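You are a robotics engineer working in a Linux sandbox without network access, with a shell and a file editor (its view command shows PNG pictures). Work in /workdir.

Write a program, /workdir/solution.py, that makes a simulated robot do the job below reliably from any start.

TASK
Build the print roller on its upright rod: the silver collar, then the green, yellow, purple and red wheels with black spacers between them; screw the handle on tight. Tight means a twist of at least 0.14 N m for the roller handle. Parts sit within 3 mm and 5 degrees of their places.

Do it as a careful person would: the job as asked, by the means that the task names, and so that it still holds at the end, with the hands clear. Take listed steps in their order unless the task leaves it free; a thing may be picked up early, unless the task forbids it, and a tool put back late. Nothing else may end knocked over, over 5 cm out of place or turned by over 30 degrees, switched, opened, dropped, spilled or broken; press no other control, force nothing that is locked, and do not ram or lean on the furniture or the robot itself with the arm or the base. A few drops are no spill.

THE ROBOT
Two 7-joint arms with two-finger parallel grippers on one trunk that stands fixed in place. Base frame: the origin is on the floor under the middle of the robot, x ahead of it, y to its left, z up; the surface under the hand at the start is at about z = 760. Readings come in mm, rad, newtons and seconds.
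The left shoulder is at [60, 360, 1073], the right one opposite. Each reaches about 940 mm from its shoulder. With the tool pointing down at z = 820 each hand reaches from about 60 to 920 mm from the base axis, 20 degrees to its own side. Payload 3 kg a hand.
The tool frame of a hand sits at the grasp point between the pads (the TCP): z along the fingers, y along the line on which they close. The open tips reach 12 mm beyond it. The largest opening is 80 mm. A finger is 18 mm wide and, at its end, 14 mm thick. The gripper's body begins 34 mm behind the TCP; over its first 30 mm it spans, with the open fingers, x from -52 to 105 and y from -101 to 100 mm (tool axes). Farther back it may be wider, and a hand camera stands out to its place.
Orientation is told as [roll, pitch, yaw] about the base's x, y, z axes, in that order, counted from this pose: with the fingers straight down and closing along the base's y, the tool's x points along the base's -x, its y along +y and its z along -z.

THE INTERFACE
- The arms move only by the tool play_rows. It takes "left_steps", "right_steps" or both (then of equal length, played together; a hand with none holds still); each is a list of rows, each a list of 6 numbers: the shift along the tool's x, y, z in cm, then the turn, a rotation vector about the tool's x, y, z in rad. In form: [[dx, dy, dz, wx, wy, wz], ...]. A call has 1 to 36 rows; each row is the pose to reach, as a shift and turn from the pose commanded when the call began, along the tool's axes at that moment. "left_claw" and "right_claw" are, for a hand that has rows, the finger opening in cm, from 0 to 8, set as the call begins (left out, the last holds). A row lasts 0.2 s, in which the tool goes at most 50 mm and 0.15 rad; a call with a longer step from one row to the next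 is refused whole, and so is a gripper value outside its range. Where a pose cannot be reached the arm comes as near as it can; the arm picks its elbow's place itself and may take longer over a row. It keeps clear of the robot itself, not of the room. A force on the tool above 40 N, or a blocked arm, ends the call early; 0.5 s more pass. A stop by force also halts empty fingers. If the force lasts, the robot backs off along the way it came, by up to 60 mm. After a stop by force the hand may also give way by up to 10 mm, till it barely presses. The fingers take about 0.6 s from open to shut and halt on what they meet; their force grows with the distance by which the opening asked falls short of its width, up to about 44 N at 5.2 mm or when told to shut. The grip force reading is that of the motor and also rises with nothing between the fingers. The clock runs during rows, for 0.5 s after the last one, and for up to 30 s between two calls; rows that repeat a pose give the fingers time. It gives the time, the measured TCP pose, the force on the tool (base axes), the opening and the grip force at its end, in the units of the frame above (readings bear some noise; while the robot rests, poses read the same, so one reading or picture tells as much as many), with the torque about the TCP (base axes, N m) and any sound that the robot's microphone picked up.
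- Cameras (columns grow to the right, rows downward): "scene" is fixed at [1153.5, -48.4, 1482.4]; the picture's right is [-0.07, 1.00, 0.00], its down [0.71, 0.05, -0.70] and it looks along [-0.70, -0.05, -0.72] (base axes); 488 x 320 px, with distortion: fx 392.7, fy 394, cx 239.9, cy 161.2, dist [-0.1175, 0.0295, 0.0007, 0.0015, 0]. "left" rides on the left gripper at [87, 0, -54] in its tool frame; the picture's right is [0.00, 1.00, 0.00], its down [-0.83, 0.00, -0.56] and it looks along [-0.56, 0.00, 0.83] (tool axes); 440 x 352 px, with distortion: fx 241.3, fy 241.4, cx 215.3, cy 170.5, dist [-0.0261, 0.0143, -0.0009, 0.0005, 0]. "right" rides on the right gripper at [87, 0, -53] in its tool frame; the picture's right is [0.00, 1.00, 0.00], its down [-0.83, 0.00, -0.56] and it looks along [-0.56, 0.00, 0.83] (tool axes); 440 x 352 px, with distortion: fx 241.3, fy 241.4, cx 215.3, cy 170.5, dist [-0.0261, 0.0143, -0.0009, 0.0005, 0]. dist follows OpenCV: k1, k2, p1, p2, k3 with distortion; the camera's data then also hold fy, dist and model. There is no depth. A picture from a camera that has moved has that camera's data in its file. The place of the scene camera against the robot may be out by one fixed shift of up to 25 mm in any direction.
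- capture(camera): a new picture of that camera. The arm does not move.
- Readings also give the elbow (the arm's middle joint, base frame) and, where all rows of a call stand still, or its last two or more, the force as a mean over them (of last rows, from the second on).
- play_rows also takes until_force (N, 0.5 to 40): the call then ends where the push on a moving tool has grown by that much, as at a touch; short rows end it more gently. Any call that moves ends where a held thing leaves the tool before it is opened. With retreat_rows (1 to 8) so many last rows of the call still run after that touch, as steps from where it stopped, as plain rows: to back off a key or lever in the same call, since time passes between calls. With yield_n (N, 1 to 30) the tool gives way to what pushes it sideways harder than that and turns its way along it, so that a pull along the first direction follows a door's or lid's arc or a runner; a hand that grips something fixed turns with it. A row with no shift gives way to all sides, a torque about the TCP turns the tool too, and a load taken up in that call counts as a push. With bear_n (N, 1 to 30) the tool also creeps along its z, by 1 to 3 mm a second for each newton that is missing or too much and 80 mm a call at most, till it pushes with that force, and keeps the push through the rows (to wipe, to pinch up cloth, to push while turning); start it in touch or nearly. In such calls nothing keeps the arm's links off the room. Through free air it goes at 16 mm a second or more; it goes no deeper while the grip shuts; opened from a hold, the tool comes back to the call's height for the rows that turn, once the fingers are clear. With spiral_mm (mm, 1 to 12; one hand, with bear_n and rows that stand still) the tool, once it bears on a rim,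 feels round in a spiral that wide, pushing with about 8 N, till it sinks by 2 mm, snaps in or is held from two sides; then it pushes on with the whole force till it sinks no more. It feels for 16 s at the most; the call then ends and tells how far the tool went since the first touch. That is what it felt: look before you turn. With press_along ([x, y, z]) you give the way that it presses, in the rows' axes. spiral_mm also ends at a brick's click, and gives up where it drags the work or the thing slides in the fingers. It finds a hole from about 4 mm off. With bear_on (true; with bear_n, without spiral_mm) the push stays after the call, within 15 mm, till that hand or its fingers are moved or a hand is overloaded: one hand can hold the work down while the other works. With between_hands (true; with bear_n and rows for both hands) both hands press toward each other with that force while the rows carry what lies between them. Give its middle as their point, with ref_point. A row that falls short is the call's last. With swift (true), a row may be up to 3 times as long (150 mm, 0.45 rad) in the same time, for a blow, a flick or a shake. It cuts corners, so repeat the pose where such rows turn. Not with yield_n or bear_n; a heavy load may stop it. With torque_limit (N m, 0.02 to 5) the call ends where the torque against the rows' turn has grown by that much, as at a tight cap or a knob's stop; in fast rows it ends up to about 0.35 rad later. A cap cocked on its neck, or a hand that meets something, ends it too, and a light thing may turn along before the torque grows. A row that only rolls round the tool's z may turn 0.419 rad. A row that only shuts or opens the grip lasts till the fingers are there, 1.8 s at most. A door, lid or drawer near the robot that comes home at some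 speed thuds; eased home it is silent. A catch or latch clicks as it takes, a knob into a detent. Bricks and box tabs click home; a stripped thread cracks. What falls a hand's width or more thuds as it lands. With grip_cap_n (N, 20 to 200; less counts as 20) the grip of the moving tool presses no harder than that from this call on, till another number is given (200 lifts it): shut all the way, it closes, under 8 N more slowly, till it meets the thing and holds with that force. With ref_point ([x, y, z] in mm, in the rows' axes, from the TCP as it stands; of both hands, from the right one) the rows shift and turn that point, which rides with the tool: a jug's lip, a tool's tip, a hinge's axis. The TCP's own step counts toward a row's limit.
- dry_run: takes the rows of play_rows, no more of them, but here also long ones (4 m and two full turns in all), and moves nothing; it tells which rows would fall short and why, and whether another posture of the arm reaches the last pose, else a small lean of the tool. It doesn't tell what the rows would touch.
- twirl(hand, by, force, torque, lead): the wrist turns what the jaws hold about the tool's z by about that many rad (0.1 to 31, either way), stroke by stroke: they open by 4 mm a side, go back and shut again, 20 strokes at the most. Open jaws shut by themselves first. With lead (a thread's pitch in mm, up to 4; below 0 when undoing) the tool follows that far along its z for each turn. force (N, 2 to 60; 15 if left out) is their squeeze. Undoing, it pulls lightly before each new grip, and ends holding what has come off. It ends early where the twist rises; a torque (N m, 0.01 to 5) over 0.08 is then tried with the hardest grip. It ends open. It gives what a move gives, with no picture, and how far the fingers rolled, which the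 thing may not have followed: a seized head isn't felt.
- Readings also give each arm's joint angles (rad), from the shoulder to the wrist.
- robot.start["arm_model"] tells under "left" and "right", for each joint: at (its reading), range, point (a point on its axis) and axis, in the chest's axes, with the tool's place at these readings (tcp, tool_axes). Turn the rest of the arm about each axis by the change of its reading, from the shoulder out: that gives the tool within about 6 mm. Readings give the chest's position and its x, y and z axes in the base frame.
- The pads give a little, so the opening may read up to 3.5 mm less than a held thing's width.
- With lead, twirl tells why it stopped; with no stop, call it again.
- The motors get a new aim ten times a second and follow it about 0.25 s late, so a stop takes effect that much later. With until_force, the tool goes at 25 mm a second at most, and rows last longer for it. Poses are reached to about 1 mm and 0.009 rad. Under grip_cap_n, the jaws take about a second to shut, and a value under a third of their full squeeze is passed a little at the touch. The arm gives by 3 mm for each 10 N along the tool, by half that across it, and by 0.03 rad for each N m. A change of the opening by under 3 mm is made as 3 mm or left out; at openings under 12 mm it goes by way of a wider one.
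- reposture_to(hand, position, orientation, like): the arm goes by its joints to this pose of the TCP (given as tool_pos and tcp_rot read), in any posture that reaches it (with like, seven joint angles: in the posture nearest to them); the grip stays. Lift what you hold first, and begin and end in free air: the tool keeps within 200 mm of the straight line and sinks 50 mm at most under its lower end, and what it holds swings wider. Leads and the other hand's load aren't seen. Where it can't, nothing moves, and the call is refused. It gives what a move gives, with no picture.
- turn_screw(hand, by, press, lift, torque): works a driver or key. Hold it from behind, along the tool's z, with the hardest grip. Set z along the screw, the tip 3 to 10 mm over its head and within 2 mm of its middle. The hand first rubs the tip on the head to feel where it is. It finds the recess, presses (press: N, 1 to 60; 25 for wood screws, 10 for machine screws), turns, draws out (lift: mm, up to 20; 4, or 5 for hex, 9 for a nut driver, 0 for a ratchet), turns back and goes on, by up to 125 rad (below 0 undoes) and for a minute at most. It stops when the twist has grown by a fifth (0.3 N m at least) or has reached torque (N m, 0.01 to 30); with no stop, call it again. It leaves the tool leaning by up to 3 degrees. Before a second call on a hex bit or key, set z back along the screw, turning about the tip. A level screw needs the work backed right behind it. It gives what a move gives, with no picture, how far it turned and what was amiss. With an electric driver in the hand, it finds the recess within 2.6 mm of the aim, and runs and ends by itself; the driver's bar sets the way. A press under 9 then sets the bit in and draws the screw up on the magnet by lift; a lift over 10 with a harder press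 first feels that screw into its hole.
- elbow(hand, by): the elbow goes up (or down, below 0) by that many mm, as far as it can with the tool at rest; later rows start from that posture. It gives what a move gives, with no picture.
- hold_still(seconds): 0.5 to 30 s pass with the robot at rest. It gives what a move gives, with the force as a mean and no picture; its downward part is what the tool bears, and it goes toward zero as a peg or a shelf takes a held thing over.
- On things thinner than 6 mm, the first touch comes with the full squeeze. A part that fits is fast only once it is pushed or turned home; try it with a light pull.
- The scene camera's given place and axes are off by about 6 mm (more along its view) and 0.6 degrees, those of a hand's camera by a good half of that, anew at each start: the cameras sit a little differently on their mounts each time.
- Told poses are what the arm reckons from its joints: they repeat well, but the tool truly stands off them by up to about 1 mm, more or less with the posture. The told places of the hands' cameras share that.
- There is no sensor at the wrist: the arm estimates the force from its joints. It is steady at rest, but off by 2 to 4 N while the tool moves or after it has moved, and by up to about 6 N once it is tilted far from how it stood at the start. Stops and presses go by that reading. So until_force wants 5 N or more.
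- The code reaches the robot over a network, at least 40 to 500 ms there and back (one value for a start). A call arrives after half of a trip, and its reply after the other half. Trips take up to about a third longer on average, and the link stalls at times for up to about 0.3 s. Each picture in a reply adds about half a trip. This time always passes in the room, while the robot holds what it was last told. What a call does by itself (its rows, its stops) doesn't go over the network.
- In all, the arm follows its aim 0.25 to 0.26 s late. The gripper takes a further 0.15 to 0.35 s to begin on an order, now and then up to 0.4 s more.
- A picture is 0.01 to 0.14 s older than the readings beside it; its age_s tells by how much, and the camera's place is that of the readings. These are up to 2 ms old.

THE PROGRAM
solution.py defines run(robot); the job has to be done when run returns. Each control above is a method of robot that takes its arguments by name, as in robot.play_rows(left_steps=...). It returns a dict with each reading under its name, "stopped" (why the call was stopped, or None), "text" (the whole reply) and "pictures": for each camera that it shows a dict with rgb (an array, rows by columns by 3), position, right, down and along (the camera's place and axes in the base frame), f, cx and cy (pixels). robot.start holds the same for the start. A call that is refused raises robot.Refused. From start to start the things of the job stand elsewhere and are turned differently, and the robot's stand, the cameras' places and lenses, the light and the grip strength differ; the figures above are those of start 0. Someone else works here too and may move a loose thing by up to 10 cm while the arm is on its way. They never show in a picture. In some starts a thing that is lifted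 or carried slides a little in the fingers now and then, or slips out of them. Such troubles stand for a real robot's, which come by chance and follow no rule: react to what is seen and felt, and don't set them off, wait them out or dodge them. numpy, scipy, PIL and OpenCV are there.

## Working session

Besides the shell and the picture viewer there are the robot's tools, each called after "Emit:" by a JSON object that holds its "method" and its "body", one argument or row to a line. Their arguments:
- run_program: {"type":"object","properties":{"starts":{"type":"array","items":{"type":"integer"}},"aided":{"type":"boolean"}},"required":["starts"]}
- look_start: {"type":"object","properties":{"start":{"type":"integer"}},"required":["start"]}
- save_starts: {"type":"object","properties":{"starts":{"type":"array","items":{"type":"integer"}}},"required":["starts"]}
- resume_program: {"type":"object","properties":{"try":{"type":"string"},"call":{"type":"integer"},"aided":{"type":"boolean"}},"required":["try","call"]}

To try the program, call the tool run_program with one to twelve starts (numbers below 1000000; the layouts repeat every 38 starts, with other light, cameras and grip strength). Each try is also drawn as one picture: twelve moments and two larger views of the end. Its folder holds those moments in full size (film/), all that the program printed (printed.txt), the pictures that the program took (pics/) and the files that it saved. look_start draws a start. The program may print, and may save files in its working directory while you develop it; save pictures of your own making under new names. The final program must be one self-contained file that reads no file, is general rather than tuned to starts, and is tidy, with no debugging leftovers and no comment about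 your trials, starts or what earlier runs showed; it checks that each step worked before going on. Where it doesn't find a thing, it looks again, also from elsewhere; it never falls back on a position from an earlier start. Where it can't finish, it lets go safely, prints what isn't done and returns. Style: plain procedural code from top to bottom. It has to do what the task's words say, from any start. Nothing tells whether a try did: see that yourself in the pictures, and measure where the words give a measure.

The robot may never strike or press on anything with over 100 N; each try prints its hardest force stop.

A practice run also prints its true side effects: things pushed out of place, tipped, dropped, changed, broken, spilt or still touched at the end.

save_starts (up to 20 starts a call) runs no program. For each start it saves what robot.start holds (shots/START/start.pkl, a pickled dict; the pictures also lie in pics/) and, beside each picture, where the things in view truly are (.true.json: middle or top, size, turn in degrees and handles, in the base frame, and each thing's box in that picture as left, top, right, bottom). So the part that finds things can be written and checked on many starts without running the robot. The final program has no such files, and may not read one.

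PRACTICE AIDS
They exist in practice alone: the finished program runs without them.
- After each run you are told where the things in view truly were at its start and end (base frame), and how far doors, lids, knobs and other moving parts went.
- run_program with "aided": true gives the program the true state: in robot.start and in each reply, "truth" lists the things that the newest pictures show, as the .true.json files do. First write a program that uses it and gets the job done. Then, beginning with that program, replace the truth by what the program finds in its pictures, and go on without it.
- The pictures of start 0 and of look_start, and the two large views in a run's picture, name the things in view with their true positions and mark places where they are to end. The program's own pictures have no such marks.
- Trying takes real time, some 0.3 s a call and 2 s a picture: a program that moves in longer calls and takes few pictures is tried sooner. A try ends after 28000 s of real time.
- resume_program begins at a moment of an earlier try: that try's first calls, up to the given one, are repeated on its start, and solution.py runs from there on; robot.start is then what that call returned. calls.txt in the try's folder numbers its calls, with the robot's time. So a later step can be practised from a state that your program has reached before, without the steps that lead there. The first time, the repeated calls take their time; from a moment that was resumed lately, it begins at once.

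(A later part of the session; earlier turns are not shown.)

```bash
cd /workdir; cat src/30_vision.py src/35_find.py
```

```text
# ---------------------------------------------------------------- seeing

def project(view, points):
    local = np.float32((points - view["eye"]) @ view["lens"])
    return local[..., :2] / np.maximum(local[..., 2:], 1.0)


def sample(image, pixels):
    """The image's values at pixel places; 0 outside it."""
    flat = pixels.reshape(-1, pixels.shape[-2], 2).astype(np.float32)
    return cv2.remap(image, flat, None, cv2.INTER_LINEAR).reshape(pixels.shape[:-1] + image.shape[2:])


def cover(view, points):
    """Mark what lies behind a convex body as hidden."""
    hull = cv2.convexHull(np.clip(project(view, points), -3000, 3000).astype(np.int32))
    cv2.fillConvexPoly(view["open"], hull, 0.0)


def view_of(hand, picture):
    """A picture without lens distortion, with its colour slopes at two scales."""
    lens = np.array([[picture["f"], 0, picture["cx"]], [0, picture["fy"], picture["cy"]], [0, 0, 1]])
    rgb = np.asarray(picture["rgb"], np.float32) / 255
    maps = cv2.initUndistortRectifyMap(lens, np.array(picture["dist"]), None, lens, rgb.shape[1::-1], cv2.CV_32FC1)
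    rgb = np.clip(cv2.remap(rgb, *maps, cv2.INTER_CUBIC, borderMode=cv2.BORDER_REPLICATE), 0, 1)
    level = cv2.GaussianBlur(rgb, (0, 0), 4) + 0.12
    channels = np.float32([[1, 0, 0, 2.5], [0, 1, 0, -2.5], [0, 0, 1, 0]])
    slopes = [[cv2.Scharr(cv2.GaussianBlur(rgb, (0, 0), blur), -1, *order, scale=(blur + 0.8) / 32) / level @ channels
               for order in ((1, 0), (0, 1))] for blur in (1.8, 0.7)]
    return {"rgb": rgb, "slopes": slopes, "open": np.ones(rgb.shape[:2], np.float32),
            "eye": picture["position"] + state[hand]["axes"] @ state[hand].get("mount", np.zeros(3)),
            "lens": (lens @ [picture["right"], picture["down"], picture["along"]]).T}


def edge_score(view, points, tangents, weights, fine):
    """How well the picture's edges follow each of many outlines, from 0 to 1."""
    pixels = project(view, points)
    du, dv = np.moveaxis(project(view, points + 0.2 * tangents) - pixels, -1, 0)[..., None]
    right, down = (sample(slope, pixels) for slope in view["slopes"][fine])
    across, lengthwise = (np.sqrt(np.einsum("...c,...c", slope, slope))
                          for slope in (down * du - right * dv, right * du + down * dv))
    strength = np.maximum(across - lengthwise, 0) / (np.hypot(du, dv)[..., 0] + 1e-6)
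    seen = weights * sample(view["open"], pixels)
    return (seen * strength / (strength + 0.08)).sum(-1) / np.maximum(seen.sum(-1), 0.6 * weights.sum(-1) + 1e-9)


def search(score, spread, rounds=1, doubt=0.01):
    """The small change that scores best, by rounds of a narrowing random search, and its score."""
    results = []
    for _ in range(rounds):
        best, shape = np.zeros(len(spread)), np.eye(len(spread))
        for stage in range(10):
            tries = best + RANDOM.standard_normal((120 if stage else 300, len(spread))) @ shape.T
            tries[0] = best
            values = score(tries * spread, stage > 2) - doubt * (tries ** 2).sum(1)
            order = np.argsort(-values)
            best, near = tries[order[0]], tries[order[:12]] - tries[order[0]]
            shape = np.linalg.cholesky(0.5 * near.T @ near / 12 + 0.15 * shape @ shape.T)
        results.append((best * spread, values[order[0]]))
    return max(results, key=lambda found: found[1])


def straight_edges(corners, count=12):
    """Points and directions along lines given by their ends."""
    starts, ends = np.array(corners, float).transpose(1, 0, 2)
    points = starts + np.linspace(0.1, 0.9, count)[:, None, None] * (ends - starts)
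    return points.reshape(-1, 3), np.tile(unit(ends - starts), (count, 1))


def outline(shape, centres, axes, eye):
    """The edges of a turned part in many poses: points, directions and whether the eye sees them."""
    height = ((eye - centres) * axes).sum(1, keepdims=True)
    toward = eye - centres - height * axes + 1e-6
    away = np.linalg.norm(toward, axis=1, keepdims=True)
    pieces = []
    for radius, bore, low, high in shape:
        for ring in filter(None, (radius, bore)):
            turn = np.linspace(0, 2 * np.pi, int(9 * np.sqrt(ring)), endpoint=False)
            pieces += [(ring, turn, end, 0.0) for end in (low, high)]
        graze = np.arccos(radius / np.maximum(away, radius))
        line = np.linspace(low, high, int((high - low) / 3) + 2)[1:-1]
        pieces += [(radius, side * graze, line, 1.0) for side in (-1, 1)]
    ring, turn, z, straight = np.concatenate([np.broadcast_arrays(*piece, away)[:4] for piece in pieces], axis=2,
                                             dtype=np.float32)
    x, y = ring * np.cos(turn), ring * np.sin(turn)
    dx, dy, dz = np.float32(away) - x, -y, np.float32(height) - z + 1e-6
    closest, seen = -(x * dx + y * dy) / (dx * dx + dy * dy + 1e-9), np.ones(x.shape, bool)
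    for radius, bore, low, high in shape:
        ends = [np.clip((end - z) / dz, 0, 1) for end in (low + 0.3, high - 0.3)]
        nearest = np.clip(closest, np.minimum(*ends), np.maximum(*ends))
        least, first, last = ((x + t * dx) ** 2 + (y + t * dy) ** 2 for t in (nearest, *ends))
        seen &= (ends[0] == ends[1]) | (least > (radius - 0.1) ** 2) | (np.maximum(first, last) < (bore + 0.1) ** 2)
    frame = np.stack([toward / away, np.cross(axes, toward / away), axes], axis=1)
    tangents = np.stack([-np.sin(turn) * (1 - straight), np.cos(turn) * (1 - straight), straight], axis=2)
    return centres[:, None] + np.stack([x, y, z], axis=2) @ frame, tangents @ frame, seen


def square_to(axis):
    """Two directions at right angles to an axis; the first is level."""
    level = unit(np.cross(axis, UP) + [1e-6, 0, 0])
    return np.array([level, np.cross(axis, level)])


def fit(views, shape, centre, axis, shift, rise=0.0, tilt=(0.0, 0.0), colour=None, rounds=1):
    """The pose near the given one in which a turned part best fits the pictures: centre, axis and score."""
    sight = unit(views[0]["eye"] - centre)
    ways = np.vstack([np.eye(3)[:2], sight / max(sight[2], 0.4)])

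    def poses(changes):
        return centre + changes[:, :3] @ ways, unit(axis + changes[:, 3:] @ square_to(axis))

    def score(changes, fine):
        centres, axes = poses(changes)
        total = 0.0
        for view in views:
            points, tangents, seen = outline(shape, centres, axes, view["eye"])
            total += edge_score(view, points, tangents, seen, fine)
            if colour:
                inside = project(view, 0.92 * points + 0.08 * centres[:, None])
                total -= 0.5 * (sample(view["open"], inside) * (1 - sample(view["masks"][colour], inside))).mean(1)
        return total / len(views)

    change, value = search(score, np.r_[shift, shift, rise, tilt], rounds)
    centres, axes = poses(change[None])
    return centres[0], axes[0], value


def calibrate(hand, picture):
    """Find how the camera sits on its mount from the edges of the finger pads."""
    view = view_of(hand, picture)
    corners = PAD_CORNERS + [0, state[hand]["gap"] / 2, 0]
    sides = corners[[[0, 1], [0, 2], [2, 3], [3, 4]]]
    points, tangents = (v @ state[hand]["axes"].T for v in straight_edges(np.vstack([sides, sides * [1, -1, 1]])))

    def score(changes, fine):
        moved = pose_of(hand)[:3] + points - (changes @ state[hand]["axes"].T)[:, None]
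        return edge_score(view, moved, tangents, np.ones(moved.shape[:2]), fine)

    change, value = search(score, np.full(3, 4.0), 4, 0.004)
    if value > 0.65:
        state[hand]["mount"] = change
    return value


def colour_masks(rgb):
    hue, saturation, value = cv2.split(cv2.cvtColor(cv2.GaussianBlur(rgb, (0, 0), 0.7), cv2.COLOR_RGB2HSV))

    def tinted(middle, width, least, most=1.0):
        return (np.abs((hue - middle + 180) % 360 - 180) < width) & (saturation > least) & (saturation <= most)

    masks = {"green": tinted(140, 25, 0.45), "yellow": tinted(46, 15, 0.7), "purple": tinted(262, 28, 0.4),
             "red": tinted(0, 14, 0.55), "mat": tinted(196, 24, 0.55), "wood": tinted(32, 18, 0.24, 0.76),
             "collar": (saturation < 0.25) & (value > 0.16),
             "spacer": (value < 0.45) & (saturation * value < 0.09) & (value < 0.7 * np.median(value))}
    return {kind: mask.astype(np.float32) for kind, mask in masks.items()}


def look(hand):
    """Take a picture with a hand's camera; what its fingers hide is marked."""
    picture = state["robot"].capture(camera=hand)["pictures"][hand]
    if "mount" not in state[hand] and state[hand]["gap"] > 75:
        calibrate(hand, picture)
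    view = view_of(hand, picture)
    view["masks"] = colour_masks(view["rgb"])
    for finger in np.split(finger_points(state[hand]["gap"], state[hand]["gap"]), 2):
        cover(view, pose_of(hand)[:3] + finger @ state[hand]["axes"].T)
    if state.get("board"):
        mark_handle_wood(view)
    return view


def mark_handle_wood(view):
    """The handle's wood is a little redder than the board's."""
    rgb, wood = cv2.GaussianBlur(view["rgb"], (0, 0), 1.2) + 0.01, view["masks"]["wood"]
    redness, points = np.log(rgb[..., 0] / rgb[..., 1]), grid(state["board"][0], BOARD_HALF, 4)
    on_board = from_above(view, redness, points, BOARD)[from_above(view, wood * view["open"], points, BOARD) > 0.9]
    plain = np.median(on_board) if len(on_board) > 300 else 0.1
    view["masks"]["handle"] = np.float32(wood * np.clip((redness - plain) / 0.06, 0, 1))


def roller_shape(built):
    """The holder, the rod and what is on it, with heights counted from the rod's top."""
    sections = [(HOLDER_RADIUS, BOARD, HOLDER_TOP), (13, HOLDER_TOP, FLANGE_TOP - 5), (17, FLANGE_TOP - 5, FLANGE_TOP)]
    for kind in built:
        sections.append((SHAPE[kind][0][0], sections[-1][2], sections[-1][2] + SIZE[kind][1]))
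    sections.append((4, sections[-1][2], max(ROD_TOP, sections[-1][2] + 1)))
    return [(radius, 0, low - ROD_TOP, high - ROD_TOP) for radius, low, high in sections]


def without_roller(view):
    view = {**view, "open": view["open"].copy()}
    for radius, _, low, high in roller_shape(state["built"]):
        ring = state["rod"] + (radius + 1.5) * np.array([heading(angle) for angle in np.arange(0, 6.3, 0.3)])
        cover(view, np.vstack([ring + low * UP, ring + high * UP]))
    return view


def grid(centre, half, cell=CELL):
    """Level points in rows along x and columns along y."""
    return np.moveaxis(np.mgrid[-half[0]:half[0]:cell, -half[1]:half[1]:cell], 0, -1) + centre[:2]


def from_above(view, image, points, height):
    return sample(image, project(view, np.dstack([points, np.full(points.shape[:2], height)])))


def bare_mat(views, points, height):
    """Where any picture shows the mat, and where any shows the place at all."""
    seen = np.array([from_above(view, view["open"], points, height) > 0.99 for view in views])
    mat = np.array([from_above(view, view["masks"]["mat"], points, height) > 0.5 for view in views])
    return (seen & mat).any(0), seen.any(0)


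def table_top(mat):
    """The outline of the mat, filled."""
    mat = cv2.morphologyEx(mat.astype(np.uint8), cv2.MORPH_OPEN, np.ones((4, 4)))
    return cv2.fillConvexPoly(np.zeros_like(mat), cv2.convexHull(cv2.findNonZero(mat)), 1) if mat.any() else mat


def find_board(views):
    """The middle of the work board and its turn, or None."""
    points = grid(np.array([650.0, 0.0]), (450, 600), 3)
    mat, seen = bare_mat(views, points, BOARD)
    solid = cv2.morphologyEx(table_top(mat) * (seen & ~mat), cv2.MORPH_OPEN,
                             cv2.getStructuringElement(cv2.MORPH_ELLIPSE, (27, 27)))
    for contour in cv2.findContours(solid, cv2.RETR_EXTERNAL, cv2.CHAIN_APPROX_SIMPLE)[0]:
        middle, size, turn = cv2.minAreaRect(points[contour[:, 0, 1], contour[:, 0, 0]].astype(np.float32))
        if np.abs(np.sort(size) - 2 * BOARD_HALF).max() < 40:
            return fit_board(views, np.array(middle), wrap(2 * np.radians(turn + 90 * (size[0] > size[1]))) / 2, 8.0)
    return None


def fit_board(views, middle, turn, shift):
    corners = np.array([[1, 1, 0], [1, -1, 0], [-1, -1, 0], [-1, 1, 0]]) * np.r_[BOARD_HALF, 0]
    points, tangents = straight_edges(corners[[[0, 1], [1, 2], [2, 3], [3, 0]]], 40)

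    def score(changes, fine):
        turned = Rotation.from_rotvec((turn + changes[:, 2:]) * UP).as_matrix().transpose(0, 2, 1)
        moved = points @ turned + np.c_[middle + changes[:, :2], np.full(len(changes), BOARD)][:, None]
        return sum(edge_score(view, moved, tangents @ turned, np.ones(moved.shape[:2]), fine) for view in views)

    change, _ = search(score, np.array([shift, shift, shift / 400]))
    return middle + change[:2], turn + change[2]


def find_rod(views):
    """The rod's top, from the outline of the holder and the rod near one of the board's long edges."""
    middle, turn = state["board"]
    fits = [fit(views, roller_shape([]), np.r_[middle, ROD_TOP] + side * ROD_OFFSET * heading(turn), UP, 4.0, rounds=2)
            for side in (1, -1)]
    top, _, score = max(fits, key=lambda found: found[2])
    return top if score > 0.3 else None


def measure_rod(view, shift):
    """Place the rod by its tip in a picture from above it. Tells whether the tip was seen."""
    tip, _, score = fit([view], [(3.3, 0, -0.1, 0), (4.0, 0, -1.1, -1)], state["rod"], UP, shift, colour="collar", rounds=3)
    if score > 0.4:
        state["rod"] = tip
    return score > 0.4


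def beyond_board(points):
    """How far points lie outside the board's edges, along its short and its long side, and these two directions."""
    middle, turn = state["board"]
    ways = np.array([heading(turn), heading(turn + np.pi / 2)])
    local = (points[..., :2] - middle) @ ways[:, :2].T
    return np.abs(local) - BOARD_HALF, np.sign(local)[..., None] * ways


def at_rest(kind, place):
    """Centre and axis of a disc at a place: flat on the board, flat on the table or leaning on the board's edge."""
    radius, _, _, half = SHAPE[kind][0]
    outside, ways = beyond_board(place)
    tilts = np.linspace(np.arcsin((BOARD - TABLE) / (1.0 * radius)), np.arcsin((BOARD - TABLE) / (2 * radius)), 20)
    offsets = ((BOARD - TABLE) / np.sin(tilts) - radius) * np.cos(tilts) + half * np.sin(tilts)
    if not 0 < outside.max() < offsets[-1]:
        return np.r_[place[:2], (BOARD if outside.max() <= 0 else TABLE) + half], UP
    tilt = np.interp(outside.max(), offsets, tilts)
    return (np.r_[place[:2], TABLE + radius * np.sin(tilt) + half * np.cos(tilt)],
            UP * np.cos(tilt) + ways[outside.argmax()] * np.sin(tilt))


def judged(view, kind, centre, axis, edges):
    """A fitted part, scored by its edges and by how much of it has its colour."""
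    core = [(0.7 * radius, 0, 0.85 * low, 0.85 * high) for radius, _, low, high in SHAPE[kind]]
    pixels = project(view, outline(core, centre[None], axis[None], view["eye"])[0])
    seen = sample(view["open"], pixels)
    colour = (sample(view["masks"][kind], pixels) * seen).sum() / max(seen.sum(), 1)
    return {"kind": kind, "centre": centre, "axis": axis, "score": edges * min(1.0, colour / 0.85) ** 2,
            "seen": seen.mean(), "range": np.linalg.norm(view["eye"] - centre)}


def fit_loose(view, kind, centre, axis):
    """Fit a part that lies about near a place; for a lying handle, axis is either way along it."""
    if kind == "handle" and axis[2] > 0.9:
        fits = [fit([view], SHAPE[kind], centre, UP, 4.0, colour=kind, rounds=3)]
    elif kind == "handle":
        height = np.interp(beyond_board(centre)[0].max(), [0, 25], [BOARD + 14, TABLE + 15])
        fits = [fit([view], SHAPE[kind], np.r_[centre[:2], height], unit(way * axis * [1, 1, 0] - 0.06 * UP), 4.0, 2.0,
                    (0.08, 0.04), kind, rounds=2) for way in (1, -1)]
    else:
        centre = fit([view], SHAPE[kind], *at_rest(kind, centre), 3.0)[0]
        outside, ways = beyond_board(centre)
        poses = [at_rest(kind, centre + by * ways[outside.argmax()]) for by in (-3, 0, 3)]
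        fits = [fit([view], SHAPE[kind], np.r_[centre[:2], height], np.array(axis), 1.5, 0.7, [0.06 * (axis[2] < 1)] * 2)
                for height, *axis in {(place[2], *axis) for place, axis in poses}]
    return judged(view, kind, *max(fits, key=lambda found: found[2]))


def peaks(response, least, apart, most=5):
    response = response.copy()
    for _ in range(most):
        place = np.unravel_index(response.argmax(), response.shape)
        if response[place] < least:
            return
        yield place
        cv2.circle(response, (int(place[1]), int(place[0])), int(apart / CELL), 0.0, -1)


def mean_over(image, kernel):
    return cv2.filter2D(image, -1, kernel.astype(np.float32) / kernel.sum())


def area_seen(view):
    """The part of the work area that a picture shows, and where in it the table is."""
    left, top, width, height = cv2.boundingRect((from_above(view, view["open"], state["area"], BOARD) > 0) * state["on_table"])
    window = np.s_[top:top + height + 1, left:left + width + 1]
    return state["area"][window], state["on_table"][window]


def offsets_within(distance):
    return grid(np.zeros(2), [CELL * (distance // CELL + 0.5)] * 2) + CELL / 2


def disc_guesses(view, kind, points, on_table):
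    radius, length = SHAPE[kind][0][0], SIZE[kind][1]
    distance = np.linalg.norm(offsets_within(radius + 10), axis=2)
    mask = from_above(view, view["masks"][kind] * view["open"], points, BOARD + length / 2)
    inside = mean_over(mask, (distance > 5) & (distance < radius - 2))
    around = mean_over(mask, (distance > radius + 4) & (distance < radius + 10))
    response = (inside - 0.6 * around) * (inside > 0.55) * on_table
    return [(np.r_[points[place], BOARD], UP) for place in peaks(response, 0.42, radius)]


def handle_guesses(view, points, on_table):
    """Places and directions of bars of redder wood."""
    mask = from_above(view, view["masks"]["handle"] * view["open"], points, BOARD + 12)
    angles, responses = np.linspace(0, np.pi, 18, endpoint=False), []
    for angle in angles:
        u, v = (offsets_within(52) @ heading(angle + turn)[:2] for turn in (0, np.pi / 2))
        halves = [mean_over(mask, (np.abs(u - side) < 17) & (np.abs(v) < 10)) for side in (-17, 17)]
        sides = mean_over(mask, (np.abs(u) < 30) & (np.abs(np.abs(v) - 19) < 4))
        ends = mean_over(mask, (np.abs(np.abs(u) - 45) < 6) & (np.abs(v) < 10))
        responses.append(np.minimum(*halves) - 0.6 * sides - 0.4 * ends)
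    responses = np.array(responses) * on_table
    return [(np.r_[points[place], BOARD], heading(angles[responses[:, place[0], place[1]].argmax()]))
            for place in peaks(responses.max(0), 0.3, 45, 3)]


def spine(part):
    """Points along a part's axis that its radius sweeps."""
    return part["centre"] + np.outer(np.linspace(-28, 28, 9) if part["kind"] == "handle" else 0, part["axis"])


def distance_to(part, points):
    """How far points lie from a part's side, seen from above."""
    return np.linalg.norm(points[:, None, :2] - spine(part)[:, :2], axis=2).min(1) - SIZE[part["kind"]][0]


def clearly_seen(part):
    return part["score"] > (0.28 if part["kind"] == "handle" else 0.52)


def note_parts(view):
    """Bring the list of loose parts up to date with a picture."""
    view = without_roller(view)
    area, wanted = area_seen(view), ORDER[len(state["built"]):]
    guesses = [(kind, *guess) for kind in SIZE if kind in wanted
               for guess in (handle_guesses(view, *area) if kind == "handle" else disc_guesses(view, kind, *area))]
    for part in state["parts"]:
        now = judged(view, part["kind"], part["centre"], part["axis"], 1.0)
        if now["seen"] > 0.6:
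            part["score"] *= 0.85 if now["score"] > 0.4 and now["range"] > 220 else 0.2
            if part["kind"] == "handle" or now["range"] < 220:
                guesses.append((part["kind"], part["centre"], part["axis"]))
    found = [part for part in (fit_loose(view, *guess) for guess in guesses) if part["seen"] > 0.5]
    parts = []
    for part in sorted(state["parts"] + found, key=lambda part: -part["score"]):
        missing = wanted.count(part["kind"]) > [other["kind"] for other in parts].count(part["kind"])
        apart = all(distance_to(other, spine(part)).min() > 0.5 * SIZE[part["kind"]][0] for other in parts)
        if apart and part["score"] > (0.2 if missing else 0.58):
            parts.append(part)
            if clearly_seen(part):
                state["clutter"] = state["clutter"][distance_to(part, state["clutter"]) > 18]
    state["parts"] = parts


def note_table(views):
    """Note where the table is around the board, and where other things stand on it."""
    points = state["area"] = grid(state["board"][0] + [50, 0], (240, 540))
    mat, seen = bare_mat(views, points, TABLE)
    state["on_table"] = cv2.dilate(table_top(mat), np.ones((13, 13)))
    covered = table_top(mat) * (seen & ~mat & (beyond_board(points)[0].max(2) > 15))
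    state["clutter"] = points[cv2.morphologyEx(covered, cv2.MORPH_OPEN, np.ones((5, 5))) > 0]
```

```bash
cd /workdir; cat src/40_plan.py
```

```text
# ---------------------------------------------------------------- planning grips

def box_points(x, y, z, spacing=7.0):
    lines = np.meshgrid(*[np.linspace(a, b, int((b - a) / spacing) + 2) for a, b in (x, y, z)], indexing="ij")
    on_face = np.any([np.isin(line, span) for line, span in zip(lines, (x, y, z))], axis=0)
    return np.stack([line[on_face] for line in lines], axis=1)


def finger_points(low, high):
    """The room that both fingers sweep between two openings, in the tool's frame."""
    one = np.vstack([box_points((-9, 9), (low / 2, high / 2 + 14), (-5, 12), 5),
                     box_points((-10, 10), (low / 2 + 6, high / 2 + 21), (-16, -12), 5),
                     box_points((-11, 11), (low / 2 + 8, high / 2 + 27), (-34, -24), 5)])
    return np.vstack([one, one * [1, -1, 1]])


BODY = np.vstack([box_points((-21, 21), (-102, 102), (-70, -34), 10), box_points((-30, 30), (-102, 102), (-115, -75), 15),
                  box_points((-52, -28), (-16, 16), (-78, -41)), box_points((73, 106), (-15, 15), (-83, -48)),
                  box_points((25, 75), (-5, 5), (-92, -70)), box_points((-48, 48), (-95, 95), (-170, -115), 20),
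                  box_points((-58, 58), (-58, 58), (-290, -170), 20)])


def extent(part):
    """How far a part reaches below, and above, its middle."""
    radius, length = SIZE[part["kind"]]
    upright = min(1.0, abs(part["axis"][2]))
    return length / 2 * upright + radius * np.sqrt(1 - upright ** 2)


def width_of(kind, axis):
    """What the fingers span of a part whose axis is given in the tool's frame."""
    return SIZE[kind][1] if abs(axis[1]) > 0.7 else 2 * SIZE[kind][0]


def obstacles(around, without, built, clutter=True):
    """Everything near a point, as layers: (height, map of the level distance to what is that high)."""
    corner = np.round(around[:2]) - 400
    heights = np.where(beyond_board(grid(corner + 400, (400, 400), 1))[0].max(2) < 0, BOARD, TABLE).astype(np.float32)
    posts = [(state["rod"], radius + 2 * (high > HOLDER_TOP - ROD_TOP), ROD_TOP + high) for radius, _, _, high in roller_shape(built)]
    posts += [(place, 1, CLUTTER_TOP) for place in state["clutter"] if clutter]
    posts += [(place, SIZE[part["kind"]][0] + 3 * (part["kind"] == "handle"), part["centre"][2] + extent(part) + 1)
              for part in state["parts"] if part is not without for place in spine(part)]
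    for place, radius, top in sorted(posts, key=lambda post: post[2]):
        cv2.circle(heights, np.round(place[1::-1] - corner[::-1]).astype(int), round(radius),
                   BOARD + 5 * np.ceil((top - BOARD - 1.5) / 5), -1)
    return corner, [(top, cv2.distanceTransform((heights < top).astype(np.uint8), cv2.DIST_L2, 5))
                    for top in np.unique(heights)]


def clearance(room, points, graze):
    """The least distance of the points from the obstacles. Height over table and board counts graze times."""
    corner, layers = room
    i, j = np.clip(np.round(points[:, :2] - corner).astype(int), 0, 799).T
    return min(np.maximum(distance[i, j] - 1, (points[:, 2] - top) * (graze if top <= BOARD else 1)).min()
               for top, distance in layers)


def hand_clearance(room, pose, fingers):
    axes = tool_axes(*pose[3:])
    return min(clearance(room, pose[:3] + fingers @ axes.T, 12), clearance(room, pose[:3] + BODY @ axes.T, 1.5))


def pad_contact(part, pose):
    """The length of the part's axis that lies between the pads."""
    length = SIZE[part["kind"]][1]
    line = part["centre"] + np.linspace(-0.45, 0.45, 40)[:, None] * length * part["axis"]
    x, _, z = ((line - pose[:3]) @ tool_axes(*pose[3:])).T
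    return 0.9 * length * np.mean((np.abs(x) < 8.5) & (z > -5) & (z < 11.5))


def upright_pitch(axis):
    """The pitch at which a held part stands upright, from its axis in the tool's frame; pi if there is none."""
    return np.arctan2(axis[0], -axis[2]) if abs(axis[1]) < 0.7 else np.pi


def ready_for_rod(axis):
    return abs(upright_pitch(axis) - LEAN) < 0.25


def tip_depth(pitch):
    return 12 * np.cos(pitch) + 9 * abs(np.sin(pitch))


def grip_poses(part):
    """Poses in which the pads lie on opposite sides of a part."""
    centre, axis = part["centre"], part["axis"]
    if part["kind"] == "handle" and axis[2] < 0.9:
        toward_tip = np.arctan2(-axis[1], -axis[0])
        ways = [(toward_tip, STANDING_PITCH - np.arccos(axis[2]), along) for along in (12, 20)]
        ways += [(toward_tip + quarter * np.pi / 2, pitch, along) for quarter in range(4) for pitch in PITCHES
                 for along in ([0] if quarter % 2 else [-12, 0, 12])]
        return [np.r_[centre[:2] + along * axis[:2], level + tip_depth(pitch), yaw, pitch] for yaw, pitch, along in ways
                for level in {centre[2] - 11, max(centre[2] - 11, BOARD + 1.5)}]
    lowest = centre[2] + 8 if part["kind"] == "handle" else max(centre[2] - 9, centre[2] - extent(part) + 1.2, TABLE + 1.2)
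    return [np.r_[centre[:2] + aside * heading(yaw)[:2], level + tip_depth(pitch), yaw, pitch]
            for yaw in np.radians(np.arange(-180, 180, 8)) if abs(heading(yaw + np.pi / 2) @ axis) < 0.25
            for pitch in PITCHES for level in {lowest, max(lowest, BOARD + 1.2)}
            for aside in ([0] if axis[2] > 0.99 else [-4, 0, 4])]


def reachable_yaw(hand, pose):
    """The pose with its yaw counted the way round that suits the wrist, or None if the arm cannot take it."""
    middle = bearing(hand, pose) - SIDE[hand] * 0.8
    pose = np.r_[pose[:3], middle + wrap(pose[3] - middle), pose[4]]
    return pose if abs(pose[3] - middle) < 2.5 and spare_reach(hand, pose) > 8 else None


def grip_merit(hand, pose, part):
    """How well a grip suits the arm, the part and what is to follow."""
    axis, here = part["axis"] @ tool_axes(*pose[3:]), pose_of(hand)
    onward = 8 - 12 * abs(upright_pitch(axis) - LEAN) if ready_for_rod(axis) else 0.0
    if part["kind"] == "handle" and abs(upright_pitch(axis) - STANDING_PITCH) < 0.01:
        onward = 12 - abs((pose[:3] - part["centre"]) @ part["axis"] - 12) / 3
    already_there = np.linalg.norm(here[:2] - pose[:2]) < 15 and np.abs(here[3:] - pose[3:]).max() < 0.2
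    failures = sum(other == hand and np.linalg.norm(tried[:2] - pose[:2]) < 10 and np.abs(tried[3:] - pose[3:]).max() < 0.25
                   for other, tried in state["failed"])
    return (onward + min(spare_reach(hand, pose), 60) / 15 + np.tanh(SIDE[hand] * pose[1] / 80)
            - abs(pose[3] - outward_yaw(hand, pose)) + min(pad_contact(part, pose), 8) - 12 * min(abs(axis[1]), 0.4)
            + 3 * already_there - 10 * failures)


def plan_grip(part, built, clutter=True):
    """The best way to take a part with so much of the roller built: a dict, or None."""
    room = obstacles(part["centre"], part, built, clutter)
    choices = [(hand, reachable_yaw(hand, pose)) for pose in grip_poses(part) if pad_contact(part, pose) > 3.5 for hand in SIDE]
    choices = [(grip_merit(hand, pose, part), hand, pose) for hand, pose in choices if pose is not None]
    best = None
    for merit, hand, pose in sorted(choices, key=lambda choice: -choice[0]):
        if best and merit + 20 < best["score"]:
            break
        width = width_of(part["kind"], part["axis"] @ tool_axes(*pose[3:]))
        for opening in {min(80, width + 20), width + 10}:
            clear = hand_clearance(room, pose, finger_points(width, opening))
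            score = merit + 6 * np.log(np.clip(clear, 0.1, 14)) + (opening - width) / 5
            if clear > 1.5 and (best is None or score > best["score"]):
                best = {"part": part, "hand": hand, "pose": pose, "opening": opening, "clear": clear, "score": score}
    return best


def sideways_yaw(hand, point):
    """The yaw at which a nearly level hand points across the table, as its wrist allows."""
    return bearing(hand, point) + SIDE[hand] * 2.3


def plan_rest(hand, held, pitch):
    """The pose in which a held part rests on the freest spot of the board; a lying handle points at the shoulder."""
    (middle, turn), kind = state["board"], held["kind"]
    corner, layers = room = obstacles(middle, None, state["built"])
    axis, width = tool_axes(0, pitch) @ held["axis"], width_of(kind, held["axis"])
    fingers, choices = finger_points(width, width + 20), []
    for x, y in grid(np.zeros(2), BOARD_HALF - 50, 20).reshape(-1, 2):
        spot = np.r_[middle, BOARD + extent({"kind": kind, "axis": axis})] + x * heading(turn) + y * heading(turn + np.pi / 2)
        yaw = sideways_yaw(hand, spot) if pitch > 1 else outward_yaw(hand, spot)
        if axis[2] < 0.7:
            yaw = bearing(hand, spot) - SIDE[hand] * 0.3 - np.arctan2(-axis[1], -axis[0])
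        pose = np.r_[spot - tool_axes(yaw, pitch) @ held["offset"], yaw, pitch]
        pose = pose if pitch > 1 else reachable_yaw(hand, pose)
        free = min(distance[tuple(np.int32(spot[:2] - corner))] for top, distance in layers if top > BOARD)
        if pose is not None and free > max(SIZE[kind][0], SIZE[kind][1] / 2) + 10 and spare_reach(hand, pose) > 15:
            clear = hand_clearance(room, shifted(pose, 5 * UP), fingers)
            choices.append((min(free, 130) + 8 * min(clear, 15) - 0.15 * abs(spot[1] - SIDE[hand] * 200) - 0.1 * abs(x), pose))
    if not choices:
        raise Stuck("there is no free spot on the board")
    return max(choices, key=lambda choice: choice[0])[1]
```

```bash
cd /workdir; cat src/50_main.py; cat dev/shim.py
```

```text
# ---------------------------------------------------------------- looking round

def viewpoint(hand, place, height):
    """The pose from which a hand's camera looks straight down on a place."""
    yaw = outward_yaw(hand, place)
    return np.r_[place[:2] + 48 * heading(yaw)[:2], height, yaw, LEAN]


def look_from(hand, place, height=TRAVEL):
    park(OTHER[hand])
    travel(hand, within_reach(hand, viewpoint(hand, place, height)), max(height, TRAVEL), claw=80)
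    return look(hand)


def nearer_hand(place):
    return "left" if place[1] > 0 else "right"


def survey_spots(stage):
    """Hands and places for looking over the table; each stage uses others."""
    spots = [[(-20, 90), (-20, 300)], [(-110, 180), (-60, 430), (110, 380), (90, 120)], [(30, 220), (-120, 40)]][stage]
    return [(hand, state["board"][0] + [x, SIDE[hand] * y]) for hand in SIDE for x, y in spots]


def survey():
    """Find the board, the rod, the loose parts and the other things on the table."""
    views = []
    for x, y in ((600, 200), (700, 120), (500, 300)):
        views += [look_from(hand, np.array([x, SIDE[hand] * y]), TRAVEL + 110) for hand in SIDE]
        state["board"] = find_board(views)
        state["rod"] = find_rod(views) if state["board"] else None
        if state["rod"] is not None:
            break
    else:
        raise Stuck("the work board with the rod was not found")
    for hand in (nearer_hand(state["rod"]), OTHER[nearer_hand(state["rod"])]):
        if measure_rod(look_from(hand, state["rod"], ROD_TOP + 26), 4.0):
            break
    else:
        raise Stuck("the tip of the rod was not found")
    middle, turn = state["board"]
    state["board"] = (state["rod"] - np.sign((state["rod"][:2] - middle) @ heading(turn)[:2]) * ROD_OFFSET * heading(turn))[:2], turn
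    close_views = [look_from(*spot) for spot in survey_spots(0)]
    note_table(views + close_views)
    for view in close_views:
        note_parts(view)


def look_for(kind):
    """The loose parts of a kind; the table is searched till one is clearly seen."""
    for spot in [*survey_spots(0), *survey_spots(1), *survey_spots(2), None]:
        parts = [part for part in state["parts"] if part["kind"] == kind and (clearly_seen(part) or not spot)]
        if parts:
            return parts
        if spot:
            note_parts(look_from(*spot))
    raise Stuck(f"the {name_of(kind)} was not found")


def name_of(kind):
    return kind if kind in ("collar", "spacer", "handle") else kind + " wheel"


# ---------------------------------------------------------------- handling the parts

def holds(hand, kind, axis=UP):
    return -5 < state[hand]["gap"] - width_of(kind, axis) < 3


def measure_held(hand, held, view):
    """Find how a part sits in the fingers now, as its offset and axis in the tool's frame."""
    tcp, axes, kind = pose_of(hand)[:3], state[hand]["axes"], held["kind"]
    fits = [fit([view], SHAPE[kind], tcp + axes @ held["offset"], axes @ held["axis"], shift, rise, (tilt, tilt),
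                kind if kind == "handle" else None, rounds=3) for shift, rise, tilt in ((1.5, 0.8, 0.03), (4.0, 4.0, 0.2))]
    centre, axis, score = fits[1] if fits[1][2] > fits[0][2] + 0.03 else fits[0]
    if score > 0.25:
        held.update(offset=(centre - tcp) @ axes, axis=axis @ axes)
    return score > 0.25


def choose_grip(kind, near):
    parts = look_for(kind)
    if near is not None:
        parts = [min(parts, key=lambda part: np.linalg.norm(part["centre"] - near))]
    for clutter in (True, False):
        grips = [grip for grip in (plan_grip(part, state["built"], clutter) for part in parts) if grip]
        if grips:
            return max(grips, key=lambda grip: grip["score"])
    raise Stuck(f"there is no room to grip the {name_of(kind)}")


def take(kind, near=None):
    """Lift a loose part of this kind. Gives the hand and how the part sits in it."""
    looking = None
    for _ in range(12):
        grip = choose_grip(kind, near)
        hand, pose, part = grip["hand"], grip["pose"], grip["part"]
        above = shifted(pose, 45 * UP)
        change = above - pose_of(hand)
        if looking != hand or np.linalg.norm(change[:3]) > 15 or np.abs(change[3:]).max() > 0.3:
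            park(OTHER[hand])
            if travel(hand, above, claw=grip["opening"]):
                state["failed"].append((hand, pose))
            note_parts(look(hand))
            looking = hand
            continue
        looking = None
        if abs(state[hand]["gap"] - grip["opening"]) > 3:
            set_jaws(hand, grip["opening"])
        if settle(hand, shifted(pose, 25 * UP)):
            slide(hand, pose[:3] - pose_of(hand)[:3], step=12, until_force=7)
        if np.linalg.norm(pose[:3] - pose_of(hand)[:3]) < 3:
            set_jaws(hand, 0)
            offset, axis = np.array([part["centre"] - pose_of(hand)[:3], part["axis"]]) @ state[hand]["axes"]
            held = {"kind": kind, "offset": offset * [1, 0, 1], "axis": unit(axis * [1, abs(axis[1]) > 0.7, 1])}
            if holds(hand, kind, axis):
                slide(hand, 40 * UP)
            if holds(hand, kind, axis):
                state["parts"] = [other for other in state["parts"] if other is not part]
                measure_held(hand, held, look(hand))
                return hand, held
            set_jaws(hand, grip["opening"])
        state["failed"].append((hand, pose))
        slide(hand, (above[2] - pose_of(hand)[2]) * UP)
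    raise Stuck(f"the {name_of(kind)} could not be picked up")


def turn_sideways(hand, pose, height):
    """Go to a pose with nearly level fingers; the wrist gets there by way of an upright hand."""
    over = np.r_[pose[:2] + 60 * heading(pose[3])[:2], height]
    return (travel(hand, within_reach(hand, np.r_[over, pose[3] - SIDE[hand], 0.0]), height)
            or move(hand, within_reach(hand, np.r_[over, pose[3], LEAN]), np.r_[pose[:2], height, pose[3:]], pose))


def withdraw(hand):
    """Open the fingers and take them clear of what they held."""
    set_jaws(hand, state[hand]["gap"] + 22)
    here = pose_of(hand)
    if here[4] < 1:
        slide(hand, 45 * UP)
    else:
        back = np.r_[here[:2] + 70 * heading(here[3])[:2], here[2] + 8, here[3:]]
        high = np.r_[back[:2], TRAVEL + 70]
        move(hand, back, np.r_[high, here[3:]], within_reach(hand, np.r_[high, here[3], LEAN]),
             within_reach(hand, np.r_[high, here[3] - SIDE[hand], 0.0]))


def set_down(hand, held):
    """Put a part on a free spot of the board: upright if the hand can, else lying and pointing a handier way."""
    kind, pitch = held["kind"], upright_pitch(held["axis"])
    if kind != "handle":
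        pitch = np.clip(pitch, PITCHES[-1], 1.5 * LEAN)
    else:
        pitch = min(pitch, STANDING_PITCH + 0.05) if 0 < pitch < STANDING_PITCH + 0.15 else pose_of(hand)[4]
    pose = plan_rest(hand, held, pitch)
    above = shifted(pose, 20 * UP)
    stopped = turn_sideways(hand, above, TRAVEL + 60) if pitch > 1 else travel(hand, above, TRAVEL + 45)
    if holds(hand, kind, held["axis"]):
        slide(hand, (pose[2] - 6 - pose_of(hand)[2]) * UP, step=6 if not stopped else 12, until_force=6)
        axes = state[hand]["axes"]
        centre, axis = pose_of(hand)[:3] + axes @ held["offset"], axes @ held["axis"]
        part = {"kind": kind, "axis": UP if axis[2] > 0.8 else axis, "score": 0.6}
        state["parts"].append({**part, "centre": np.r_[centre[:2], BOARD + extent(part)]})
    withdraw(hand)


def stack_top():
    return FLANGE_TOP + sum(SIZE[kind][1] for kind in state["built"])


def put_on_rod(hand, held):
    """Lower a held part over the rod's tip and let it go. Tells whether it went on."""
    kind = held["kind"]
    half = SIZE[kind][1] / 2
    height = ROD_TOP + 16 + half
    for aim in [(0, 0), (0, 0), (2, 0), (-2, 0), (0, 2), (0, -2), (2, 2), (-2, -2), (2, -2), (-2, 2)]:
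        travel(hand, viewpoint(hand, state["rod"], height + 20 * (kind == "handle")), height + 25)
        if not holds(hand, kind):
            return False
        view = look(hand)
        if not (measure_rod(view, 2.0) and measure_held(hand, held, view)):
            height += 5
            continue
        yaw, pitch = pose_of(hand)[3], upright_pitch(held["axis"])
        if not ready_for_rod(held["axis"]):
            break
        pitch = pitch if abs(pitch - LEAN) > (0.03 if kind == "handle" else 0.08) else LEAN
        bore = tool_axes(yaw, pitch) @ (held["offset"] - (half if kind == "handle" else 0) * held["axis"])
        bore[2] -= 0 if kind == "handle" else half
        touching = np.r_[state["rod"] + np.r_[aim, 0] - bore, yaw, pitch]
        if move(hand, shifted(touching, 12 * UP)) or not settle(hand, shifted(touching, 6 * UP)):
            continue
        lowest = max(ROD_TOP - 30, stack_top() + 16, touching[2] - (ROD_TOP - stack_top()) + 1)
        slide(hand, (lowest - pose_of(hand)[2]) * UP, step=5, until_force=6)
        if not holds(hand, kind) or pose_of(hand)[2] < touching[2] - 3.5:
            withdraw(hand)
            return True
    set_down(hand, held)
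    return False


def tops_the_stack(hand, kind):
    """Look down on the roller. Gives the middle of this part if it is the top one, else None."""
    seat = np.r_[state["rod"][:2], stack_top() + SIZE[kind][1] / 2 + 6 * (kind == "handle")]
    view = look_from(hand, state["rod"], max(ROD_TOP + 26, seat[2] + 60))
    centre, _, score = fit([view], SHAPE[kind], seat, UP, 2.0, 6.0, rounds=3)
    if kind == "handle":
        return centre if score > 0.3 and np.linalg.norm(centre - seat) < 12 else None
    ring = project(view, seat + SIZE[kind][1] / 2 * UP + 11 * np.array([heading(angle) for angle in np.arange(0, 6.3, 0.2)]))
    shares = {other: sample(view["masks"][other], ring).mean() for other in [kind] + state["built"][-1:]}
    return centre if shares[kind] > 0.4 and shares[kind] >= max(shares.values()) and centre[2] < seat[2] + 25 else None


def clear_the_way():
    """Move the discs that the growing stack would shut in to a freer spot."""
    for part in [part for part in state["parts"] if part["kind"] != "handle" and clearly_seen(part)]:
        later = plan_grip(part, ORDER[:len(ORDER) - 1 - ORDER[::-1].index(part["kind"])])
        if later is None or later["clear"] < 4:
            now = plan_grip(part, []) or plan_grip(part, [], clutter=False)
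            if now and (later is None or now["clear"] > later["clear"] + 2):
                set_down(*take(part["kind"], part["centre"]))


def add(kind):
    """Bring a part of this kind onto the rod."""
    state["failed"] = []
    for _ in range(8):
        hand, held = take(kind)
        if not ready_for_rod(held["axis"]):
            set_down(hand, held)
        elif put_on_rod(hand, held) and tops_the_stack(hand, kind) is not None:
            return
    raise Stuck(f"the {name_of(kind)} would not go on the rod")


# ---------------------------------------------------------------- screwing the handle on

def hold_roller(hand):
    """Grip the roller's lower handle between the holder and the flange, so that the rod cannot turn."""
    for _ in range(3):
        yaw = sideways_yaw(hand, state["rod"])
        grip = np.r_[state["rod"][:2] + 2 * heading(yaw)[:2], (HOLDER_TOP + FLANGE_TOP) / 2 - 1.5, yaw, np.radians(82)]
        set_jaws(hand, 50)
        if not turn_sideways(hand, shifted(grip, 70 * heading(yaw)), TRAVEL + 70):
            settle(hand, shifted(grip, 35 * heading(yaw)))
            slide(hand, grip[:3] - pose_of(hand)[:3], step=10, until_force=8)
            if np.linalg.norm(grip[:3] - pose_of(hand)[:3]) > 2:
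                slide(hand, grip[:3] - pose_of(hand)[:3], step=10, until_force=8)
            if np.linalg.norm(grip[:3] - pose_of(hand)[:3]) < 4:
                set_jaws(hand, 0)
                if holds(hand, "handle"):
                    return
        withdraw(hand)
    raise Stuck("the roller could not be held")


def handle_middle(hand):
    """Where the handle stands on the rod, seen from above."""
    for height in (1062, 1080):
        travel(hand, viewpoint(hand, state["rod"], height), TRAVEL + 70, claw=80)
        centre, _, score = fit([look(hand)], SHAPE["handle"], state["rod"] + 26 * UP, UP, 3.0, 4.0, rounds=4)
        if score > 0.3:
            return centre
    raise Stuck("the handle is not on the rod")


def turn_till_tight(hand, middle):
    """Turn the handle in strokes till it twice stops the hand. Gives the angle turned and whether it stopped."""
    place, facing = middle + 18 * UP, bearing(hand, middle)
    for pitch, first, last in ((0.0, 1.5, -3.1), (-LEAN / 2, 1.2, -1.2), (-LEAN, 1.0, -1.0)):
        start, end = (np.r_[place, facing + yaw, pitch] for yaw in sorted(SIDE[hand] * np.array([first, last]))[::-1])
        if min(spare_reach(hand, shifted(pose, up * UP)) for pose in (start, end) for up in (0, 40)) > 12:
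            break
    aside = np.r_[place[:2] - 160 * heading(facing)[:2], TRAVEL + 75]
    over = shifted(start, 40 * UP)
    if move(hand, np.r_[aside, pose_of(hand)[3:]], np.r_[aside, facing, pitch], np.r_[over[:3], facing, pitch], over, claw=44):
        raise Stuck("the hand cannot reach the handle")
    turned, stops = 0.0, 0
    while turned < 12 * np.pi and stops < 2:
        if not settle(hand, start):
            raise Stuck("the hand cannot reach the handle")
        set_jaws(hand, 0, grip_cap_n=30)
        if not holds(hand, "handle"):
            raise Stuck("the handle is not between the fingers")
        sink = THREAD_LEAD * (start[3] - end[3]) / (2 * np.pi) + 0.3
        stopped = move(hand, shifted(end, -sink * UP), torque_limit=0.3)
        stroke = start[3] - pose_of(hand)[3]
        turned += max(stroke, 0.3)
        stops = 0 if not stopped or turned < 6 * np.pi else 1 if stroke > 0.8 else stops + 1
        if stops:
            move(hand, pose_of(hand) - [0, 0, 0, 0.2, 0])
        set_jaws(hand, 44)
    move(hand, np.r_[pose_of(hand)[:3], facing, pitch], np.r_[over[:3], facing, pitch], np.r_[aside, facing, pitch])
    return turned, stops == 2


def screw_handle():
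    turner = nearer_hand(state["rod"])
    park(turner)
    hold_roller(OTHER[turner])
    for _ in range(2):
        before = handle_middle(turner)
        turned, stopped = turn_till_tight(turner, before)
        sunk = before[2] - handle_middle(turner)[2]
        if stopped or sunk > 3:
            park(turner)
            withdraw(OTHER[turner])
            return
    raise Stuck("the handle did not take the thread")


def let_go():
    """Leave whatever a hand holds at rest, and take both hands away."""
    for hand in SIDE:
        if state[hand]["gap"] < 75 and pose_of(hand)[2] < TRAVEL + 40:
            withdraw(hand)
    for hand in SIDE:
        park(hand)


def run(robot):
    state.clear()
    state.update(robot=robot, arms=robot.start["arm_model"], chest=robot.start["chest position"], built=[], parts=[],
                 failed=[])
    take_readings(robot.start)
    try:
        survey()
        clear_the_way()
        for kind in ORDER:
            add(kind)
            state["built"].append(kind)
        screw_handle()
        print("Done: the roller is built and its handle is tight.")
    except (Stuck, robot.Refused) as trouble:
        left = [f"put on the {name_of(kind)}" for kind in ORDER[len(state["built"]):]] + ["screw the handle tight"]
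        print(f"Stopped: {trouble}. Not done: {', '.join(left)}.")
    let_go()


# ---- development only
import pickle as _pk, time as _tm, sys as _sys, traceback as _tb
_F=None
def _p(*a):
    global _F
    _F=_F or open('dbg.txt','w'); print(*a,file=_F,flush=True)
def _where():
    f=_sys._getframe(2); n=[]
    while f:
        c=f.f_code.co_name
        if c[0] not in '_<' and c not in('play','move','look','run','f','w','travel') and f.f_globals is globals(): n.append(c)
        f=f.f_back
    return '<'.join(n[:3])
_r=lambda v,k=1:np.round(np.asarray(v,float),k).tolist()
class _Log:
    def __init__(s,robot):
        s.r=robot; s.Refused=robot.Refused; s.start=robot.start; s.log=[]; s.truth=robot.start.get('truth') or []; s.last=robot.start; s.n=0
    def _read(s,r): return {k:v for k,v in r.items() if k not in('pictures','truth','arm_model','text')}
    def __getattr__(s,name):
        def f(**kw):
            s.n+=1; tag=_where()
            r=getattr(s.r,name)(**kw)
            if name=='capture':
                s.truth=r.get('truth') or []
                c=kw['camera']; s.log.append(dict(tag=tag,n=s.n,cam=c,pic=dict(r['pictures'][c]),truth=r.get('truth'),read=s._read(s.last),
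                    state=_pk.dumps({k:v for k,v in state.items() if k not in('robot','area','on_table','reply')})))
                _p(' #%d pic%d'%(s.n,len(s.log)-1),c,tag)
            elif name!='dry_run':
                s.last=r
                h=kw.get('hand') or ('left' if 'left_steps' in kw else 'right')
                extra=[l[:150] for l in r['text'].split('\n') if l.split(':')[0] not in r or l.startswith(('fingers','strokes','sound'))]
                extra=[l for l in extra if not l.startswith('stopped')]
                _p('  #%d t%.0f'%(s.n,r['clock']),h[0],tag,r[h+'_tool_pos'],_r(r[h+'_tcp_rot'],2),'F',r[h+'_ft_force'],'Tz',r[h+'_wrist_torque'][2],'gap',r[h+'_finger_gap'],('STOP '+r['stopped'][:130]) if r['stopped'] else '',extra or '')
            return r
        return f
def _true(kind,p):
    T=[t for t in state['robot'].truth if t['name']=={'collar':'collar','spacer':'spacer ring','handle':'roller handle','rod':'roller rod'}.get(kind,'print wheel')]
    if not T: return 'no truth'
    t=min(T,key=lambda t:np.linalg.norm(np.array(t['centre'])-p)); return 'err %s tilt %s'%(_r(p-t['centre']),t['tilt'])
def _wrap(name,after):
    g=globals()[name]
    def w(*a,**k):
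        r=g(*a,**k); after(r,*a,**k); return r
    globals()[name]=w
_wrap('move',lambda r,h,*g,**k:r=='fell short' and _p('SHORT',h,_r(g[-1],2),_r(pose_of(h),2)))
_wrap('calibrate',lambda r,h,p:_p('CAL',h,_r(r,2),_r(state[h].get('mount',0))))
_wrap('measure_rod',lambda r,*a:_p('ROD',r,_r(state['rod']),_true('rod',state['rod']-[0,0,102])))
_wrap('note_parts',lambda r,v:_p('PARTS',' '.join('%s%.2f(%.0f,%.0f)'%(p['kind'][0],p['score'],*p['centre'][:2]) for p in state['parts'])))
_wrap('choose_grip',lambda g,*a:_p('GRIP',g['part']['kind'],g['hand'],_r(g['pose'],2),'clear %.1f score %.2f'%(g['clear'],g['part']['score']),_r(g['part']['axis'],2),_true(g['part']['kind'],g['part']['centre'])))
_wrap('measure_held',lambda r,h,held,v:_p('HELD',held['kind'],r,_r(held['offset']),'pitch %.0f'%np.degrees(upright_pitch(held['axis'])),'tilt %.0f'%np.degrees(np.arccos((state[h]['axes']@held['axis'])[2])),_true(held['kind'],pose_of(h)[:3]+state[h]['axes']@held['offset'])))
_wrap('tops_the_stack',lambda r,h,k:_p('TOP',k,r is not None and (_r(r),_true(k,r))))
_wrap('plan_rest',lambda r,*a:_p('REST',_r(r,2)))
_wrap('handle_middle',lambda r,h:_p('HANDLE',_r(r),_true('handle',r),[(t['name'],t['yaw'],t['foot_top_z']) for t in state['robot'].truth if t['name'] in('roller handle','roller rod')]))
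_wrap('turn_till_tight',lambda r,*a:_p('TURNED',r))
_run=run
def run(robot):
    robot=_Log(robot); t0=_tm.time()
    try: _run(robot)
    finally:
        _pk.dump(robot.log,open('log.pkl','wb')); print('real %.0f s, cpu %.0f s, %d pictures'%(_tm.time()-t0,_tm.process_time(),len(robot.log)))
```

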